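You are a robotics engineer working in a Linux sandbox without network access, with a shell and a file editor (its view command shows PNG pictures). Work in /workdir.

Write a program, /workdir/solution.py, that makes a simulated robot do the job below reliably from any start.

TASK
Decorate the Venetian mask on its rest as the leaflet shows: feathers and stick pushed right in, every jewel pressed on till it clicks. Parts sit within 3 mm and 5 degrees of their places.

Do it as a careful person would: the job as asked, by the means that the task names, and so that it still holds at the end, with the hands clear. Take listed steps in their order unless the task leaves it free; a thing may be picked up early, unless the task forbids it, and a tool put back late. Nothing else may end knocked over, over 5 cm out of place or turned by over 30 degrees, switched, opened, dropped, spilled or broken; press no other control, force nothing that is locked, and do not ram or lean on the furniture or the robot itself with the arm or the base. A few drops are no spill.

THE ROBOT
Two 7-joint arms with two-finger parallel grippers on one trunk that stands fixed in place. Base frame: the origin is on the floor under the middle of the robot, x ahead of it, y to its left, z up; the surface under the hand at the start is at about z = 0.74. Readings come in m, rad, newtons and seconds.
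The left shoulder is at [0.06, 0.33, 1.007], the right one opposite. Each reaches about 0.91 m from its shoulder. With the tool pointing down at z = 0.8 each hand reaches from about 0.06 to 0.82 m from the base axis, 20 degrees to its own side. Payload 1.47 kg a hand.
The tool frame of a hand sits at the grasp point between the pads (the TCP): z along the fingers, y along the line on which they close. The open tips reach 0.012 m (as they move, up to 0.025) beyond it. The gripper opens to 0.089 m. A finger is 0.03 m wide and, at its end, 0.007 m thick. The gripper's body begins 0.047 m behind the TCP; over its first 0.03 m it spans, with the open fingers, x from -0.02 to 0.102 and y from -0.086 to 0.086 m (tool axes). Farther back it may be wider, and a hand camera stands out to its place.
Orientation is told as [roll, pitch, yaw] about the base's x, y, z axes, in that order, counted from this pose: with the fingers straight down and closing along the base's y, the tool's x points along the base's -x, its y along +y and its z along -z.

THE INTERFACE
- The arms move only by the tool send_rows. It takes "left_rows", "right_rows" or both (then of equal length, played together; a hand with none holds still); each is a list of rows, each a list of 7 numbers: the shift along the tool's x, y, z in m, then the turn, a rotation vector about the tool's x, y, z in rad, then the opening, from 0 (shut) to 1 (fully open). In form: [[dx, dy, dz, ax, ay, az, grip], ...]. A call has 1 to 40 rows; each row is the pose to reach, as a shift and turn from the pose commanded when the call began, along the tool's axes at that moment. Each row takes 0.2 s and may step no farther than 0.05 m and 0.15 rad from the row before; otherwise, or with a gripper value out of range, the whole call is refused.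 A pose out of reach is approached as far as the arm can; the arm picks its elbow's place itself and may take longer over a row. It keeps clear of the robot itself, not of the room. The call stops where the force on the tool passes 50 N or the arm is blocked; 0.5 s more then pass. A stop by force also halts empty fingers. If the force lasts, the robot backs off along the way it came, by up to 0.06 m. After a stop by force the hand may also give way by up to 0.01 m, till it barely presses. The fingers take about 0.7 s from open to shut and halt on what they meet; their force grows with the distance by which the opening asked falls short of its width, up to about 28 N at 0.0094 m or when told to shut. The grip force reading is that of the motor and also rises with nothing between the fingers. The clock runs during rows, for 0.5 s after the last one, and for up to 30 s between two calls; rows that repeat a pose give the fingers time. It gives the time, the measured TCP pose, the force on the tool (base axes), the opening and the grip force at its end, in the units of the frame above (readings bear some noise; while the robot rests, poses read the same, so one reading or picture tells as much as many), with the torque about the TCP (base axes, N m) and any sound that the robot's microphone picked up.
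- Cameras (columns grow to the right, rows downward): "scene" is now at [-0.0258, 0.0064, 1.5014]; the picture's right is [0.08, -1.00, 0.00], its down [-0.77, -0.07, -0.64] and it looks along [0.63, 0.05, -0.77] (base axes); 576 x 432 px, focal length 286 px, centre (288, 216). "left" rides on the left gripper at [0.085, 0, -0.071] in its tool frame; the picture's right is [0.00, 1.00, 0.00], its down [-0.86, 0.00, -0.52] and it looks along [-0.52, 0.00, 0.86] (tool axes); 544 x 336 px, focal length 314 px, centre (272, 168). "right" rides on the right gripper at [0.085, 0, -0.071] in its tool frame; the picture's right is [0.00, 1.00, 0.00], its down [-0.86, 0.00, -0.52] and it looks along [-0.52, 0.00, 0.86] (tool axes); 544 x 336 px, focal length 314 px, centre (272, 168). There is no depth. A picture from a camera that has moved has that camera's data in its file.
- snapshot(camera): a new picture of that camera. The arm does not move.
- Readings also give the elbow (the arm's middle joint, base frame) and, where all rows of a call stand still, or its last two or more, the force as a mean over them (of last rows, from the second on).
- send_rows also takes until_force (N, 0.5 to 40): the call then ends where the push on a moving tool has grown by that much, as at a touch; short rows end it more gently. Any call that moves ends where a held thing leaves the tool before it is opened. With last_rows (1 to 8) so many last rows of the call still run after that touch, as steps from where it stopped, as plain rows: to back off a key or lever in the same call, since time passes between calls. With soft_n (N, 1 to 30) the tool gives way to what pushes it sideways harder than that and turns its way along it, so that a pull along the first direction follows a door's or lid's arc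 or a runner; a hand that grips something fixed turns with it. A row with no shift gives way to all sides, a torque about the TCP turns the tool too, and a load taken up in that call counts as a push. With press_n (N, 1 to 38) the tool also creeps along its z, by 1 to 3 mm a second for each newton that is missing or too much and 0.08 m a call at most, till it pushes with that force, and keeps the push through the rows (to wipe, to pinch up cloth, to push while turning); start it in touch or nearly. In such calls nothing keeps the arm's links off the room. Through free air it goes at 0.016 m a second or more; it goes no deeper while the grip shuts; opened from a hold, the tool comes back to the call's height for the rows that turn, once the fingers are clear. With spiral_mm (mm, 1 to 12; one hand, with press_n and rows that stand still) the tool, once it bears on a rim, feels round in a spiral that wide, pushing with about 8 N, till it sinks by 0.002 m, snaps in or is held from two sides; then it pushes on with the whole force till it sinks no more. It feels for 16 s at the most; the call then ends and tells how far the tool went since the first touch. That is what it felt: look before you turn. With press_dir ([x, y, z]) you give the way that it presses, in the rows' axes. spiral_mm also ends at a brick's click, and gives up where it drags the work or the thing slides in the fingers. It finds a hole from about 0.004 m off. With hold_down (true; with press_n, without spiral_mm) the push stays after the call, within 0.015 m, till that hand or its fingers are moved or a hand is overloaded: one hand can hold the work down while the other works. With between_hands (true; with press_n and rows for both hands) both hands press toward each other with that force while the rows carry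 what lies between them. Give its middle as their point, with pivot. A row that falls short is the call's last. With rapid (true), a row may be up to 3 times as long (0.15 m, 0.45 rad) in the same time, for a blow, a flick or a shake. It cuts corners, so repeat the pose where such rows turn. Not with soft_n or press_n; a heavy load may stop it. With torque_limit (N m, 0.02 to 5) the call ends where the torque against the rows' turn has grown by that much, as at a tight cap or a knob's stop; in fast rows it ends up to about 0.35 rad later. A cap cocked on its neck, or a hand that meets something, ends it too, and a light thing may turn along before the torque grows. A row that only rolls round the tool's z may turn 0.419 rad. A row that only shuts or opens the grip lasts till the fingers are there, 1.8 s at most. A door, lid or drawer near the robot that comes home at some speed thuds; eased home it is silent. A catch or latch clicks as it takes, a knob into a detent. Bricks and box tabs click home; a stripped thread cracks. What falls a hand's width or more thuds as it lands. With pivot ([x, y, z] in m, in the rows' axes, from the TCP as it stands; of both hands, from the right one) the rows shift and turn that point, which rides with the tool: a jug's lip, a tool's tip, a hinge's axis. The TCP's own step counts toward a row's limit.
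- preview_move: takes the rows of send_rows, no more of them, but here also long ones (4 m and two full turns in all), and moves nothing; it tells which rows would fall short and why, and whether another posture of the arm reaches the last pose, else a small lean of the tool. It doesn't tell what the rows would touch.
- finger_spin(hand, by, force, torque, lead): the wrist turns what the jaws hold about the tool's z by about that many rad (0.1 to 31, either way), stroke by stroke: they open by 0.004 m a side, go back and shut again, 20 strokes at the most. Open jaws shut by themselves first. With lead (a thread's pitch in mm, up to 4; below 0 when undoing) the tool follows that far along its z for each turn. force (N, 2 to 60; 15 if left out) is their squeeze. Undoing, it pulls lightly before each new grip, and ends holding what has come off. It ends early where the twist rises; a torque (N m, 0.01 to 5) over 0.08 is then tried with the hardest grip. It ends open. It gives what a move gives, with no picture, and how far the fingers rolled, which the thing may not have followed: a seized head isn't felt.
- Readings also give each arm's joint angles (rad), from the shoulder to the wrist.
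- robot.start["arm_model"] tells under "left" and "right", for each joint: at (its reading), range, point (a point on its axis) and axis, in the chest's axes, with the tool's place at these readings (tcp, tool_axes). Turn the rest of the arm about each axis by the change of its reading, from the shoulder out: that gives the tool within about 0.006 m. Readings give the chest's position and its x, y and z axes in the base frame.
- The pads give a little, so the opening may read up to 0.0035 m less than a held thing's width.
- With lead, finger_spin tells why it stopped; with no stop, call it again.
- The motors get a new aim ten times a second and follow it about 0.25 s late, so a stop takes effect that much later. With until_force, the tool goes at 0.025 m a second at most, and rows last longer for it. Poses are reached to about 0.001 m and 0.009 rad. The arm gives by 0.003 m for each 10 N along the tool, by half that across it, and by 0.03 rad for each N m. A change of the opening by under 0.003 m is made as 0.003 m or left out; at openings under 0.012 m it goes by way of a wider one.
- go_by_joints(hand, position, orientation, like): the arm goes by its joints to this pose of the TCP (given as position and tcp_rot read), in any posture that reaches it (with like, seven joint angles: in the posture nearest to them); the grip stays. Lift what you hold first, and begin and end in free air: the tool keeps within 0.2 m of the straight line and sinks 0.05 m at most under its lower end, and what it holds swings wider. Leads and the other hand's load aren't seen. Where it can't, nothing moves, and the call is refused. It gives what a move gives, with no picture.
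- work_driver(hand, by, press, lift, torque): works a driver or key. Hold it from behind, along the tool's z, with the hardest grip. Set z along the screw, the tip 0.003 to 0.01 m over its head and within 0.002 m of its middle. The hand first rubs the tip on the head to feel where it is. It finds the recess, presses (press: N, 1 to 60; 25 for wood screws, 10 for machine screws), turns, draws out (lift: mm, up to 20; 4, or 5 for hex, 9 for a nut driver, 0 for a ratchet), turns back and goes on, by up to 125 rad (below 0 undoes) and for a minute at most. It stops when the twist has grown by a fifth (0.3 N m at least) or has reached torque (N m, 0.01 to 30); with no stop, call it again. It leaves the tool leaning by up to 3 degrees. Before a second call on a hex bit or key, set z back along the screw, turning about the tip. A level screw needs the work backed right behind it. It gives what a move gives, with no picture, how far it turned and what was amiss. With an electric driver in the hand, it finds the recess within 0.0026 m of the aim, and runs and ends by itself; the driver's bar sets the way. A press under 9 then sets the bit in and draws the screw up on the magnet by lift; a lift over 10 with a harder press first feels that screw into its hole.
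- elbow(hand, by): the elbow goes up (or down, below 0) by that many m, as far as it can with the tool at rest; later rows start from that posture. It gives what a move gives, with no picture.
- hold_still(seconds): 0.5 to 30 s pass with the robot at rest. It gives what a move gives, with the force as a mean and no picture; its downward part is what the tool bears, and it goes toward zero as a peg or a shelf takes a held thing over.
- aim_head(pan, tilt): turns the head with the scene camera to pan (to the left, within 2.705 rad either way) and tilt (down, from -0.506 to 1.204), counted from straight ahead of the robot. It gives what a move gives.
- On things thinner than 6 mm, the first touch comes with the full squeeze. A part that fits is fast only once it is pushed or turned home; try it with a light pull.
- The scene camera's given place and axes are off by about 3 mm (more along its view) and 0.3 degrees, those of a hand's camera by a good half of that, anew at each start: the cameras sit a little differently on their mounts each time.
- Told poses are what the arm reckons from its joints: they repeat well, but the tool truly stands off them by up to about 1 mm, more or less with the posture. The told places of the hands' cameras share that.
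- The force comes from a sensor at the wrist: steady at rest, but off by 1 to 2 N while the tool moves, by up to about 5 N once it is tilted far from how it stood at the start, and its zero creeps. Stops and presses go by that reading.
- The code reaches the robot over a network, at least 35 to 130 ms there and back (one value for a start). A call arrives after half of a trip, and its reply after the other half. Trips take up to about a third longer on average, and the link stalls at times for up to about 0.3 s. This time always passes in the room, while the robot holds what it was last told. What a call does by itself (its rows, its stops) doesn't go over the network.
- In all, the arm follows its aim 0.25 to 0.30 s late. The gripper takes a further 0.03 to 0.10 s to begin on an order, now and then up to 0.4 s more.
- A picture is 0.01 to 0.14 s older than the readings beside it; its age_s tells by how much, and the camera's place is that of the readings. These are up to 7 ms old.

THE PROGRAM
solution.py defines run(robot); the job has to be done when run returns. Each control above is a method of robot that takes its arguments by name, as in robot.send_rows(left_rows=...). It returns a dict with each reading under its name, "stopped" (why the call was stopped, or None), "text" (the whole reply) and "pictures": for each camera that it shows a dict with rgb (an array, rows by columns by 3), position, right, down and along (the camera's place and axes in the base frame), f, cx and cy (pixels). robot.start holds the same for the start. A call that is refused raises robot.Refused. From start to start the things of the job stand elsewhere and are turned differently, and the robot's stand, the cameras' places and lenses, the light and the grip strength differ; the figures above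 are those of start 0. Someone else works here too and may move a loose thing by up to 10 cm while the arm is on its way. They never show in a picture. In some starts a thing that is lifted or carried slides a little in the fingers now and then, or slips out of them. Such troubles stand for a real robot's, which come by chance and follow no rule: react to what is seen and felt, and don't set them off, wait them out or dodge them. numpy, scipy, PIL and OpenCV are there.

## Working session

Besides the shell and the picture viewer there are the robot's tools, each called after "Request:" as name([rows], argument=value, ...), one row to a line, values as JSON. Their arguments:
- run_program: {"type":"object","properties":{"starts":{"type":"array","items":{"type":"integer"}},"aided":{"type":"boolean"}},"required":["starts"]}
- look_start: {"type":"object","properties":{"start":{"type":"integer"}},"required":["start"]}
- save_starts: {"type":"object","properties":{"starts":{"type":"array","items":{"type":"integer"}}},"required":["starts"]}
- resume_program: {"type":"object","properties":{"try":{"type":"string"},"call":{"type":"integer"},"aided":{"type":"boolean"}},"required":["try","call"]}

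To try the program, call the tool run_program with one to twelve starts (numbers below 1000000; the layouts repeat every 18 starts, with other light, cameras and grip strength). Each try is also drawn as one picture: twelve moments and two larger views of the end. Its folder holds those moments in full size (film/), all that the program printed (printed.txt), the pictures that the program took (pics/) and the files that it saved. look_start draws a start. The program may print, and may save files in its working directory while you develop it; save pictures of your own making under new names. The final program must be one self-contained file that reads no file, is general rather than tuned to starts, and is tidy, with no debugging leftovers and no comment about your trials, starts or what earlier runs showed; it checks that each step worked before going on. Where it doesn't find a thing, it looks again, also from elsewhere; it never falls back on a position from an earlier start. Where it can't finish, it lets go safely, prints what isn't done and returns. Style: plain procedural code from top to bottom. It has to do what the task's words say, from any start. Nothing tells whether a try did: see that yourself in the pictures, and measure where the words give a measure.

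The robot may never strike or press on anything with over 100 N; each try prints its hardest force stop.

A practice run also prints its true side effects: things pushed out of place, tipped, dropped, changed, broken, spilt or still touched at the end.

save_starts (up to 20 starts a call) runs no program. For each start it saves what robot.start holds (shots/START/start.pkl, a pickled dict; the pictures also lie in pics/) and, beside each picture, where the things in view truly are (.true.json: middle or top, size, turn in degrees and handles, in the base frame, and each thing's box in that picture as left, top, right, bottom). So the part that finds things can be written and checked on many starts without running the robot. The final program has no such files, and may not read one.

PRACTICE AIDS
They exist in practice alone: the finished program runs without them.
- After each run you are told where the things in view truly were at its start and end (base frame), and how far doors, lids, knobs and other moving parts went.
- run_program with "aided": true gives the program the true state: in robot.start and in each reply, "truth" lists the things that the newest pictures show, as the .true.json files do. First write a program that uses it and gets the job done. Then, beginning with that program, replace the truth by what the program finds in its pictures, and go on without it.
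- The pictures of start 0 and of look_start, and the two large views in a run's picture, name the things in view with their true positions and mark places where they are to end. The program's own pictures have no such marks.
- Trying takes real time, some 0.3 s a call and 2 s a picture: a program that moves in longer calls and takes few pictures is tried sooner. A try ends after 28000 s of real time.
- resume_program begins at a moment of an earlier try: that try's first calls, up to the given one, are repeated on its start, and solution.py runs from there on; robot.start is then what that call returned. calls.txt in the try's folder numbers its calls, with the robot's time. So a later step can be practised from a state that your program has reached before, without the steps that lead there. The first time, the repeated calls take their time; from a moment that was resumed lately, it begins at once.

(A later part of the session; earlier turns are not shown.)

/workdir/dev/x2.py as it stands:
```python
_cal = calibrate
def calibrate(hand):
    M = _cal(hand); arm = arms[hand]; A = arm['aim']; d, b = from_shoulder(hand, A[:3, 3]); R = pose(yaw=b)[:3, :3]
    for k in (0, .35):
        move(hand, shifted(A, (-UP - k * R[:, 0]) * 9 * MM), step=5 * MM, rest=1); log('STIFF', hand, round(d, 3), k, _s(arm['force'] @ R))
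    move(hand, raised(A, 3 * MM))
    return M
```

Request:
run_program(starts=[37,40,41,43,46,48,49,50], aided=true)

```text
start 37: the program ran to its end; ended at 976 s after 559 calls; force stops 0; side effects: none; picture: runs/022_start37/film.png
truly, at the start (base frame, m): lilac crown middle [0.513, 0.26, 0.761], turned -90.0 degrees; pink petal middle [0.516, 0.128, 0.761], turned -90.0 degrees; left yellow brow middle [0.394, 0.265, 0.761], turned -90.0 degrees; left pink frill middle [0.416, 0.135, 0.761], turned -90.0 degrees; right yellow brow middle [0.378, -0.405, 0.761], turned -90.0 degrees; right pink frill middle [0.376, -0.275, 0.761], turned -90.0 degrees; purple feather middle [0.556, -0.348, 0.765], turned -180.0 degrees; orange feather middle [0.502, -0.405, 0.765], turned -180.0 degrees; teal feather middle [0.448, -0.348, 0.765], turned -180.0 degrees; gold stick middle [0.283, -0.381, 0.765], turned -180.0 degrees; red jewel middle [0.313, -0.008, 0.758], turned -90.0 degrees; green jewel middle [0.313, 0.037, 0.757], turned -90.0 degrees; blue jewel middle [0.313, 0.082, 0.757], turned -90.0 degrees; blue jewel middle [0.313, 0.127, 0.757], turned -90.0 degrees; card mask middle [0.427, -0.07, 0.774], turned -90.0 degrees; mask work board middle [0.408, -0.07, 0.758], turned -90.0 degrees
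truly, at the end (base frame, m): lilac crown middle [0.469, -0.069, 0.779], turned -90.0 degrees; pink petal middle [0.455, -0.069, 0.783], turned -91.0 degrees; left yellow brow middle [0.43, -0.002, 0.779], turned -90.0 degrees; left pink frill middle [0.385, 0.03, 0.779], turned -89.0 degrees; right yellow brow middle [0.43, -0.136, 0.779], turned -91.0 degrees; right pink frill middle [0.386, -0.169, 0.779], turned -91.0 degrees; purple feather middle [0.528, 0.009, 0.763], turned -56.0 degrees; orange feather middle [0.552, -0.07, 0.763], turned -90.0 degrees; teal feather middle [0.528, -0.148, 0.763], turned -124.0 degrees; gold stick middle [0.32, -0.205, 0.762], turned 123.0 degrees; green jewel middle [0.215, 0.021, 0.746], turned 153.0 degrees; blue jewel middle [0.313, 0.082, 0.757], turned -90.0 degrees; blue jewel middle [0.313, 0.127, 0.757], turned -90.0 degrees; blue jewel middle [0.268, 0.127, 0.757], turned -90.0 degrees; teal jewel middle [0.302, 0.165, 0.757], turned 163.0 degrees; teal jewel middle [0.23, 0.233, 0.746], turned -43.0 degrees
purple feather: it does not go into its socket
orange feather: it was not found
orange feather: it was not found
right crown: stopped in row 5 (left hand): the held thing left the tool; the commanded pos
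right crown: its jewel was not found
right crown: its jewel was not found
right crown: its jewel was not found
right crown: its jewel was not found

start 40: the program ran to its end; ended at 1018 s after 535 calls; force stops 0; side effects: none; picture: runs/022_start40/film.png
truly, at the start (base frame, m): lilac crown middle [0.563, 0.41, 0.761], turned -90.0 degrees; pink petal middle [0.566, 0.278, 0.761], turned -90.0 degrees; left yellow brow middle [0.444, 0.415, 0.761], turned -90.0 degrees; left pink frill middle [0.466, 0.285, 0.761], turned -90.0 degrees; right yellow brow middle [0.428, -0.255, 0.761], turned -90.0 degrees; right pink frill middle [0.426, -0.125, 0.761], turned -90.0 degrees; purple feather middle [0.606, -0.198, 0.765], turned -180.0 degrees; orange feather middle [0.552, -0.255, 0.765], turned -180.0 degrees; teal feather middle [0.498, -0.198, 0.765], turned -180.0 degrees; gold stick middle [0.333, -0.231, 0.765], turned -180.0 degrees; red jewel middle [0.363, 0.142, 0.758], turned -90.0 degrees; green jewel middle [0.363, 0.187, 0.757], turned -90.0 degrees; blue jewel middle [0.353, 0.219, 0.757], turned 131.0 degrees; blue jewel middle [0.353, 0.286, 0.757], turned 77.0 degrees; teal jewel middle [0.355, 0.396, 0.757], turned -131.0 degrees; card mask middle [0.477, 0.08, 0.774], turned -90.0 degrees
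truly, at the end (base frame, m): lilac crown middle [0.519, 0.081, 0.779], turned -90.0 degrees; pink petal middle [0.505, 0.081, 0.783], turned -90.0 degrees; left yellow brow middle [0.48, 0.148, 0.779], turned -89.0 degrees; left pink frill middle [0.435, 0.179, 0.779], turned -90.0 degrees; right yellow brow middle [0.481, 0.013, 0.779], turned -90.0 degrees; right pink frill middle [0.436, -0.019, 0.779], turned -91.0 degrees; purple feather middle [0.578, 0.16, 0.763], turned -55.0 degrees; orange feather middle [0.602, 0.081, 0.763], turned -90.0 degrees; teal feather middle [0.579, 0.003, 0.763], turned -124.0 degrees; gold stick middle [0.372, -0.054, 0.762], turned 122.0 degrees; green jewel middle [0.363, 0.187, 0.757], turned -90.0 degrees; green jewel middle [0.322, 0.14, 0.757], turned -121.0 degrees; blue jewel middle [0.353, 0.219, 0.757], turned 131.0 degrees; blue jewel middle [0.318, 0.232, 0.757], turned -90.0 degrees; blue jewel middle [0.353, 0.286, 0.757], turned 77.0 degrees; blue jewel middle [0.318, 0.277, 0.757], turned -90.0 degrees
truly, parts that move: brown carton left bottom flap turns from 90 (shut) to 0 (open) degrees: 0 at the start, 0 to 0 on the way, 0 at the end; brown carton front bottom flap turns from 90 (shut) to 0 (open) degrees: 0 at the start, 0 to 0 on the way, 0 at the end; brown carton left wall turns from 90 (shut) to 0 (open) degrees: 2 at the start, 2 to 2 on the way, 2 at the end
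upper middle: the jewel is not where it was set down
upper middle: its jewel was not found
upper middle: its jewel was not found
upper middle: its jewel was not found
upper middle: its jewel was not found

start 41: the program ran to its end; ended at 1497 s after 846 calls; force stops 0; side effects: none; picture: runs/022_start41/film.png
truly, at the start (base frame, m): lilac crown middle [0.663, 0.36, 0.761], turned -90.0 degrees; pink petal middle [0.666, 0.228, 0.761], turned -90.0 degrees; left yellow brow middle [0.544, 0.365, 0.761], turned -90.0 degrees; left pink frill middle [0.566, 0.235, 0.761], turned -90.0 degrees; right yellow brow middle [0.528, -0.305, 0.761], turned -90.0 degrees; right pink frill middle [0.526, -0.175, 0.761], turned -90.0 degrees; purple feather middle [0.706, -0.248, 0.765], turned -180.0 degrees; orange feather middle [0.652, -0.305, 0.765], turned -180.0 degrees; teal feather middle [0.598, -0.248, 0.765], turned -180.0 degrees; gold stick middle [0.433, -0.281, 0.765], turned -180.0 degrees; red jewel middle [0.463, 0.092, 0.758], turned -90.0 degrees; white pearl stud middle [0.452, 0.315, 0.758], turned 90.0 degrees; green jewel middle [0.463, 0.137, 0.757], turned -90.0 degrees; green jewel middle [0.418, 0.137, 0.757], turned -90.0 degrees; blue jewel middle [0.463, 0.182, 0.757], turned -90.0 degrees; blue jewel middle [0.369, 0.177, 0.746], turned -32.0 degrees
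truly, at the end (base frame, m): lilac crown middle [0.619, 0.031, 0.779], turned -90.0 degrees; pink petal middle [0.604, 0.031, 0.783], turned -90.0 degrees; left yellow brow middle [0.581, 0.099, 0.779], turned -90.0 degrees; left pink frill middle [0.536, 0.131, 0.779], turned -89.0 degrees; right yellow brow middle [0.58, -0.037, 0.779], turned -90.0 degrees; right pink frill middle [0.535, -0.068, 0.779], turned -91.0 degrees; purple feather middle [0.68, 0.108, 0.763], turned -57.0 degrees; orange feather middle [0.703, 0.029, 0.763], turned -92.0 degrees; teal feather middle [0.679, -0.046, 0.763], turned -123.0 degrees; gold stick middle [0.469, -0.105, 0.762], turned 122.0 degrees; blue jewel middle [0.369, 0.177, 0.746], turned -32.0 degrees; teal jewel middle [0.443, 0.262, 0.757], turned -39.0 degrees; teal jewel middle [0.365, 0.285, 0.746], turned -79.0 degrees; red tape gun middle [0.587, -0.736, 0.769], turned 10.0 degrees; brown carton left bottom flap middle [0.508, -0.91, 0.748], turned to 0.0 degrees (shut 90.0, open 0.0)
truly, parts that move: brown carton left bottom flap turns from 90 (shut) to 0 (open) degrees: 0 at the start, 0 to 0 on the way, 0 at the end
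finding the mask: the right arm fell short
orange feather: it was not found
orange feather: it was not found
left frill: it has shifted in the fingers
left inner brow: its jewel was not found
left outer brow: its jewel was not found
left outer brow: its jewel was not found
left outer brow: its jewel was not found
left outer brow: its jewel was not found
left outer brow: its jewel was not found

start 43: the program ran to its end; ended at 446 s after 236 calls; force stops 0; side effects: none; picture: runs/022_start43/film.png
truly, at the start (base frame, m): lilac crown middle [0.663, 0.36, 0.761], turned -90.0 degrees; pink petal middle [0.666, 0.228, 0.761], turned -90.0 degrees; left yellow brow middle [0.544, 0.365, 0.761], turned -90.0 degrees; left pink frill middle [0.566, 0.235, 0.761], turned -90.0 degrees; right yellow brow middle [0.528, -0.305, 0.761], turned -90.0 degrees; right pink frill middle [0.526, -0.175, 0.761], turned -90.0 degrees; purple feather middle [0.706, -0.248, 0.765], turned 180.0 degrees; orange feather middle [0.652, -0.305, 0.765], turned 180.0 degrees; teal feather middle [0.598, -0.248, 0.765], turned 180.0 degrees; gold stick middle [0.433, -0.281, 0.765], turned -180.0 degrees; red jewel middle [0.446, 0.054, 0.758], turned -111.0 degrees; white pearl stud middle [0.375, -0.017, 0.747], turned 1.0 degrees; green jewel middle [0.463, 0.137, 0.757], turned -90.0 degrees; green jewel middle [0.39, 0.149, 0.757], turned 50.0 degrees; blue jewel middle [0.463, 0.182, 0.757], turned -90.0 degrees; blue jewel middle [0.375, 0.186, 0.746], turned 21.0 degrees
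truly, at the end (base frame, m): lilac crown middle [0.663, 0.36, 0.761], turned -90.0 degrees; pink petal middle [0.666, 0.228, 0.761], turned -90.0 degrees; left yellow brow middle [0.544, 0.365, 0.761], turned -90.0 degrees; left pink frill middle [0.566, 0.235, 0.761], turned -90.0 degrees; right yellow brow middle [0.528, -0.305, 0.761], turned -90.0 degrees; right pink frill middle [0.526, -0.175, 0.761], turned -90.0 degrees; purple feather middle [0.678, 0.108, 0.764], turned -56.0 degrees; orange feather middle [0.652, -0.305, 0.765], turned -180.0 degrees; teal feather middle [0.598, -0.248, 0.765], turned -180.0 degrees; gold stick middle [0.472, -0.103, 0.762], turned 122.0 degrees; green jewel middle [0.463, 0.137, 0.757], turned -90.0 degrees; green jewel middle [0.39, 0.149, 0.757], turned 50.0 degrees; blue jewel middle [0.463, 0.182, 0.757], turned -90.0 degrees; blue jewel middle [0.375, 0.186, 0.746], turned 21.0 degrees; blue jewel middle [0.463, 0.227, 0.757], turned -90.0 degrees; blue jewel middle [0.418, 0.227, 0.757], turned -90.0 degrees
orange feather: it was not found
orange feather: it was not found
orange feather: it was not found
orange feather: it was not found
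orange feather: it was not found

start 46: the program ran to its end; ended at 990 s after 560 calls; force stops 0; side effects: none; picture: runs/022_start46/film.png
truly, at the start (base frame, m): lilac crown middle [0.663, 0.26, 0.761], turned -90.0 degrees; pink petal middle [0.666, 0.128, 0.761], turned -90.0 degrees; left yellow brow middle [0.544, 0.265, 0.761], turned -90.0 degrees; left pink frill middle [0.566, 0.135, 0.761], turned -90.0 degrees; right yellow brow middle [0.528, -0.405, 0.761], turned -90.0 degrees; right pink frill middle [0.526, -0.275, 0.761], turned -90.0 degrees; purple feather middle [0.706, -0.348, 0.765], turned 180.0 degrees; orange feather middle [0.652, -0.405, 0.765], turned 180.0 degrees; teal feather middle [0.598, -0.348, 0.765], turned 180.0 degrees; gold stick middle [0.433, -0.381, 0.765], turned 180.0 degrees; red jewel middle [0.463, -0.008, 0.758], turned -90.0 degrees; white pearl stud middle [0.368, 0.211, 0.747], turned 100.0 degrees; green jewel middle [0.463, 0.037, 0.757], turned -90.0 degrees; green jewel middle [0.418, 0.037, 0.757], turned -90.0 degrees; blue jewel middle [0.463, 0.082, 0.757], turned -90.0 degrees; blue jewel middle [0.402, 0.109, 0.757], turned -58.0 degrees
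truly, at the end (base frame, m): lilac crown middle [0.62, -0.07, 0.779], turned -90.0 degrees; pink petal middle [0.604, -0.07, 0.783], turned -90.0 degrees; left yellow brow middle [0.58, -0.003, 0.779], turned -89.0 degrees; left pink frill middle [0.535, 0.029, 0.779], turned -88.0 degrees; right yellow brow middle [0.581, -0.138, 0.779], turned -90.0 degrees; right pink frill middle [0.536, -0.169, 0.779], turned -89.0 degrees; purple feather middle [0.679, 0.009, 0.763], turned -55.0 degrees; orange feather middle [0.703, -0.07, 0.763], turned -90.0 degrees; teal feather middle [0.679, -0.148, 0.763], turned -124.0 degrees; gold stick middle [0.471, -0.204, 0.762], turned 121.0 degrees; red jewel middle [0.463, -0.008, 0.758], turned -90.0 degrees; white pearl stud middle [0.368, 0.211, 0.747], turned 100.0 degrees; green jewel middle [0.463, 0.037, 0.757], turned -90.0 degrees; green jewel middle [0.418, 0.037, 0.757], turned -90.0 degrees; blue jewel middle [0.463, 0.082, 0.757], turned -90.0 degrees; blue jewel middle [0.402, 0.109, 0.757], turned -58.0 degrees
orange feather: it was not found
upper middle: its jewel was not found
upper middle: its jewel was not found
upper middle: its jewel was not found
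upper middle: its jewel was not found
upper middle: its jewel was not found

start 48: the program ran to its end; ended at 462 s after 263 calls; force stops 0; side effects: none; picture: runs/022_start48/film.png
truly, at the start (base frame, m): lilac crown middle [0.613, 0.31, 0.761], turned -90.0 degrees; pink petal middle [0.616, 0.178, 0.761], turned -90.0 degrees; left yellow brow middle [0.494, 0.315, 0.761], turned -90.0 degrees; left pink frill middle [0.516, 0.185, 0.761], turned -90.0 degrees; right yellow brow middle [0.478, -0.355, 0.761], turned -90.0 degrees; right pink frill middle [0.476, -0.225, 0.761], turned -90.0 degrees; purple feather middle [0.656, -0.298, 0.765], turned -180.0 degrees; orange feather middle [0.602, -0.355, 0.765], turned -180.0 degrees; teal feather middle [0.548, -0.298, 0.765], turned -180.0 degrees; gold stick middle [0.383, -0.331, 0.765], turned -180.0 degrees; red jewel middle [0.391, 0.003, 0.758], turned 121.0 degrees; white pearl stud middle [0.35, -0.191, 0.758], turned -32.0 degrees; green jewel middle [0.391, 0.09, 0.757], turned -14.0 degrees; blue jewel middle [0.413, 0.132, 0.757], turned -90.0 degrees; blue jewel middle [0.407, 0.164, 0.757], turned -57.0 degrees; blue jewel middle [0.367, 0.161, 0.757], turned -52.0 degrees
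truly, at the end (base frame, m): lilac crown middle [0.569, -0.02, 0.779], turned -90.0 degrees; pink petal middle [0.616, 0.178, 0.761], turned -90.0 degrees; left yellow brow middle [0.53, 0.047, 0.779], turned -90.0 degrees; left pink frill middle [0.516, 0.185, 0.761], turned -90.0 degrees; right yellow brow middle [0.493, -0.324, 0.76], turned -90.0 degrees; right pink frill middle [0.476, -0.225, 0.761], turned -90.0 degrees; purple feather middle [0.628, 0.059, 0.763], turned -55.0 degrees; orange feather middle [0.652, -0.02, 0.763], turned -90.0 degrees; teal feather middle [0.628, -0.098, 0.763], turned -124.0 degrees; gold stick middle [0.422, -0.155, 0.762], turned 122.0 degrees; green jewel middle [0.391, 0.09, 0.757], turned -14.0 degrees; green jewel middle [0.31, 0.071, 0.746], turned 167.0 degrees; blue jewel middle [0.413, 0.132, 0.757], turned -90.0 degrees; blue jewel middle [0.323, 0.116, 0.746], turned -177.0 degrees; blue jewel middle [0.407, 0.164, 0.757], turned -57.0 degrees; blue jewel middle [0.367, 0.161, 0.757], turned -52.0 degrees
right brow: stopped in row 3 (right hand): the held thing left the tool; the commanded pos
right brow: it was not found
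right brow: it was not found
right brow: it was not found
right brow: stopped in row 2 (right hand): the held thing left the tool; the commanded pos

start 49: the program ran to its end; ended at 1048 s after 571 calls; force stops 0; side effects: none; picture: runs/022_start49/film.png
truly, at the start (base frame, m): lilac crown middle [0.563, 0.41, 0.761], turned -90.0 degrees; pink petal middle [0.566, 0.278, 0.761], turned -90.0 degrees; left yellow brow middle [0.444, 0.415, 0.761], turned -90.0 degrees; left pink frill middle [0.466, 0.285, 0.761], turned -90.0 degrees; right yellow brow middle [0.428, -0.255, 0.761], turned -90.0 degrees; right pink frill middle [0.426, -0.125, 0.761], turned -90.0 degrees; purple feather middle [0.606, -0.198, 0.765], turned -180.0 degrees; orange feather middle [0.552, -0.255, 0.765], turned -180.0 degrees; teal feather middle [0.498, -0.198, 0.765], turned -180.0 degrees; gold stick middle [0.333, -0.231, 0.765], turned -180.0 degrees; red jewel middle [0.363, 0.142, 0.758], turned -90.0 degrees; white pearl stud middle [0.289, 0.072, 0.758], turned -118.0 degrees; green jewel middle [0.363, 0.187, 0.757], turned -90.0 degrees; green jewel middle [0.296, 0.193, 0.757], turned -68.0 degrees; blue jewel middle [0.363, 0.232, 0.757], turned -90.0 degrees; blue jewel middle [0.399, 0.295, 0.757], turned 70.0 degrees
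truly, at the end (base frame, m): lilac crown middle [0.519, 0.082, 0.779], turned -90.0 degrees; pink petal middle [0.504, 0.082, 0.783], turned -90.0 degrees; left yellow brow middle [0.479, 0.148, 0.779], turned -90.0 degrees; left pink frill middle [0.435, 0.18, 0.779], turned -89.0 degrees; right yellow brow middle [0.481, 0.013, 0.779], turned -89.0 degrees; right pink frill middle [0.436, -0.019, 0.779], turned -89.0 degrees; purple feather middle [0.577, 0.161, 0.763], turned -55.0 degrees; orange feather middle [0.602, 0.082, 0.763], turned -89.0 degrees; teal feather middle [0.579, 0.004, 0.763], turned -123.0 degrees; gold stick middle [0.37, -0.055, 0.762], turned 122.0 degrees; red jewel middle [0.496, 0.081, 0.793], turned -90.0 degrees; blue jewel middle [0.332, 0.329, 0.757], turned 50.0 degrees; teal jewel middle [0.375, 0.341, 0.757], turned 146.0 degrees; teal jewel middle [0.293, 0.316, 0.757], turned 20.0 degrees; red tape gun middle [0.487, -0.686, 0.769], turned 10.0 degrees; brown carton left bottom flap middle [0.408, -0.86, 0.748], turned to 0.0 degrees (shut 90.0, open 0.0)
truly, parts that move: brown carton left bottom flap turns from 90 (shut) to 0 (open) degrees: 0 at the start, 0 to 0 on the way, 0 at the end; brown carton front bottom flap turns from 90 (shut) to 0 (open) degrees: 0 at the start, 0 to 0 on the way, 0 at the end; brown carton left wall turns from 90 (shut) to 0 (open) degrees: 2 at the start, 2 to 2 on the way, 2 at the end
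orange feather: it was not found
orange feather: it was not found
upper middle: the jewel is not where it was set down
left outer brow: the left arm fell short
left outer brow: the left arm fell short
left outer brow: the left arm fell short
left outer brow: the left arm fell short
left outer brow: the left arm fell short

start 50: the program crashed; ended at 758 s after 410 calls; force stops 0; side effects: none; picture: runs/022_start50/film.png
truly, at the start (base frame, m): lilac crown middle [0.563, 0.41, 0.761], turned -90.0 degrees; pink petal middle [0.566, 0.278, 0.761], turned -90.0 degrees; left yellow brow middle [0.444, 0.415, 0.761], turned -90.0 degrees; left pink frill middle [0.466, 0.285, 0.761], turned -90.0 degrees; right yellow brow middle [0.428, -0.255, 0.761], turned -90.0 degrees; right pink frill middle [0.426, -0.125, 0.761], turned -90.0 degrees; purple feather middle [0.606, -0.198, 0.765], turned -180.0 degrees; orange feather middle [0.552, -0.255, 0.765], turned -180.0 degrees; teal feather middle [0.498, -0.198, 0.765], turned -180.0 degrees; gold stick middle [0.333, -0.231, 0.765], turned -180.0 degrees; red jewel middle [0.343, 0.13, 0.758], turned 126.0 degrees; green jewel middle [0.363, 0.187, 0.757], turned -90.0 degrees; blue jewel middle [0.363, 0.232, 0.757], turned -90.0 degrees; blue jewel middle [0.377, 0.311, 0.757], turned -96.0 degrees; teal jewel middle [0.367, 0.384, 0.757], turned 9.0 degrees; card mask middle [0.477, 0.08, 0.774], turned -90.0 degrees
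truly, at the end (base frame, m): lilac crown middle [0.519, 0.08, 0.779], turned -90.0 degrees; pink petal middle [0.504, 0.08, 0.783], turned -90.0 degrees; left yellow brow middle [0.48, 0.147, 0.779], turned -90.0 degrees; left pink frill middle [0.435, 0.179, 0.779], turned -90.0 degrees; right yellow brow middle [0.48, 0.013, 0.779], turned -90.0 degrees; right pink frill middle [0.436, -0.019, 0.779], turned -90.0 degrees; purple feather middle [0.577, 0.16, 0.763], turned -54.0 degrees; orange feather middle [0.602, 0.08, 0.763], turned -90.0 degrees; teal feather middle [0.578, 0.002, 0.763], turned -124.0 degrees; gold stick middle [0.373, -0.054, 0.762], turned 122.0 degrees; red jewel middle [0.343, 0.13, 0.758], turned 126.0 degrees; white pearl stud middle [0.359, 0.029, 0.757], turned -80.0 degrees; red tape gun middle [0.487, -0.686, 0.769], turned 10.0 degrees; brown carton left bottom flap middle [0.408, -0.86, 0.748], turned to 0.0 degrees (shut 90.0, open 0.0); mask work board middle [0.458, 0.08, 0.758], turned -90.0 degrees; card mask middle [0.477, 0.08, 0.774], turned -90.0 degrees
truly, parts that move: brown carton left bottom flap turns from 90 (shut) to 0 (open) degrees: 0 at the start, 0 to 0 on the way, 0 at the end; brown carton front bottom flap turns from 90 (shut) to 0 (open) degrees: 0 at the start, 0 to 0 on the way, 0 at the end; brown carton left wall turns from 90 (shut) to 0 (open) degrees: 2 at the start, 2 to 2 on the way, 2 at the end
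upper middle: the jewel does not stay upright
upper middle: the left arm fell short
upper middle: the left arm fell short
upper middle: the left arm fell short
upper middle: the left arm fell short
Traceback (most recent call last):
  File "solution.py", line 1341, in run
    _run(Spy(robot))
    ~~~~^^^^^^^^^^^^
  File "solution.py", line 1273, in run
    park(hand)
    ~~~~^^^^^^
  File "solution.py", line 318, in park
    move(hand, raised(now, max(0.0, 0.90 - now[2, 3])), T)
    ~~~~^^^^^^^^^^^^^^^^^^^^^^^^^^^^^^^^^^^^^^^^^^^^^^^^^^
  File "solution.py", line 267, in move
    raise Trouble(f'the {hand} arm fell short')
<run_path>.Trouble: the left arm fell short
```

```bash
cd /workdir/dev; wc -l p*.py dbg.py off.py x2.py
```

```text
  170 p1_kit.py
  163 p2_motion.py
  207 p3_vision.py
  161 p4_jewelvision.py
  134 p5_find.py
  176 p6_parts.py
  231 p7_jewels.py
   31 p8_run.py
   72 dbg.py
   43 off.py
    7 x2.py
 1395 total
```

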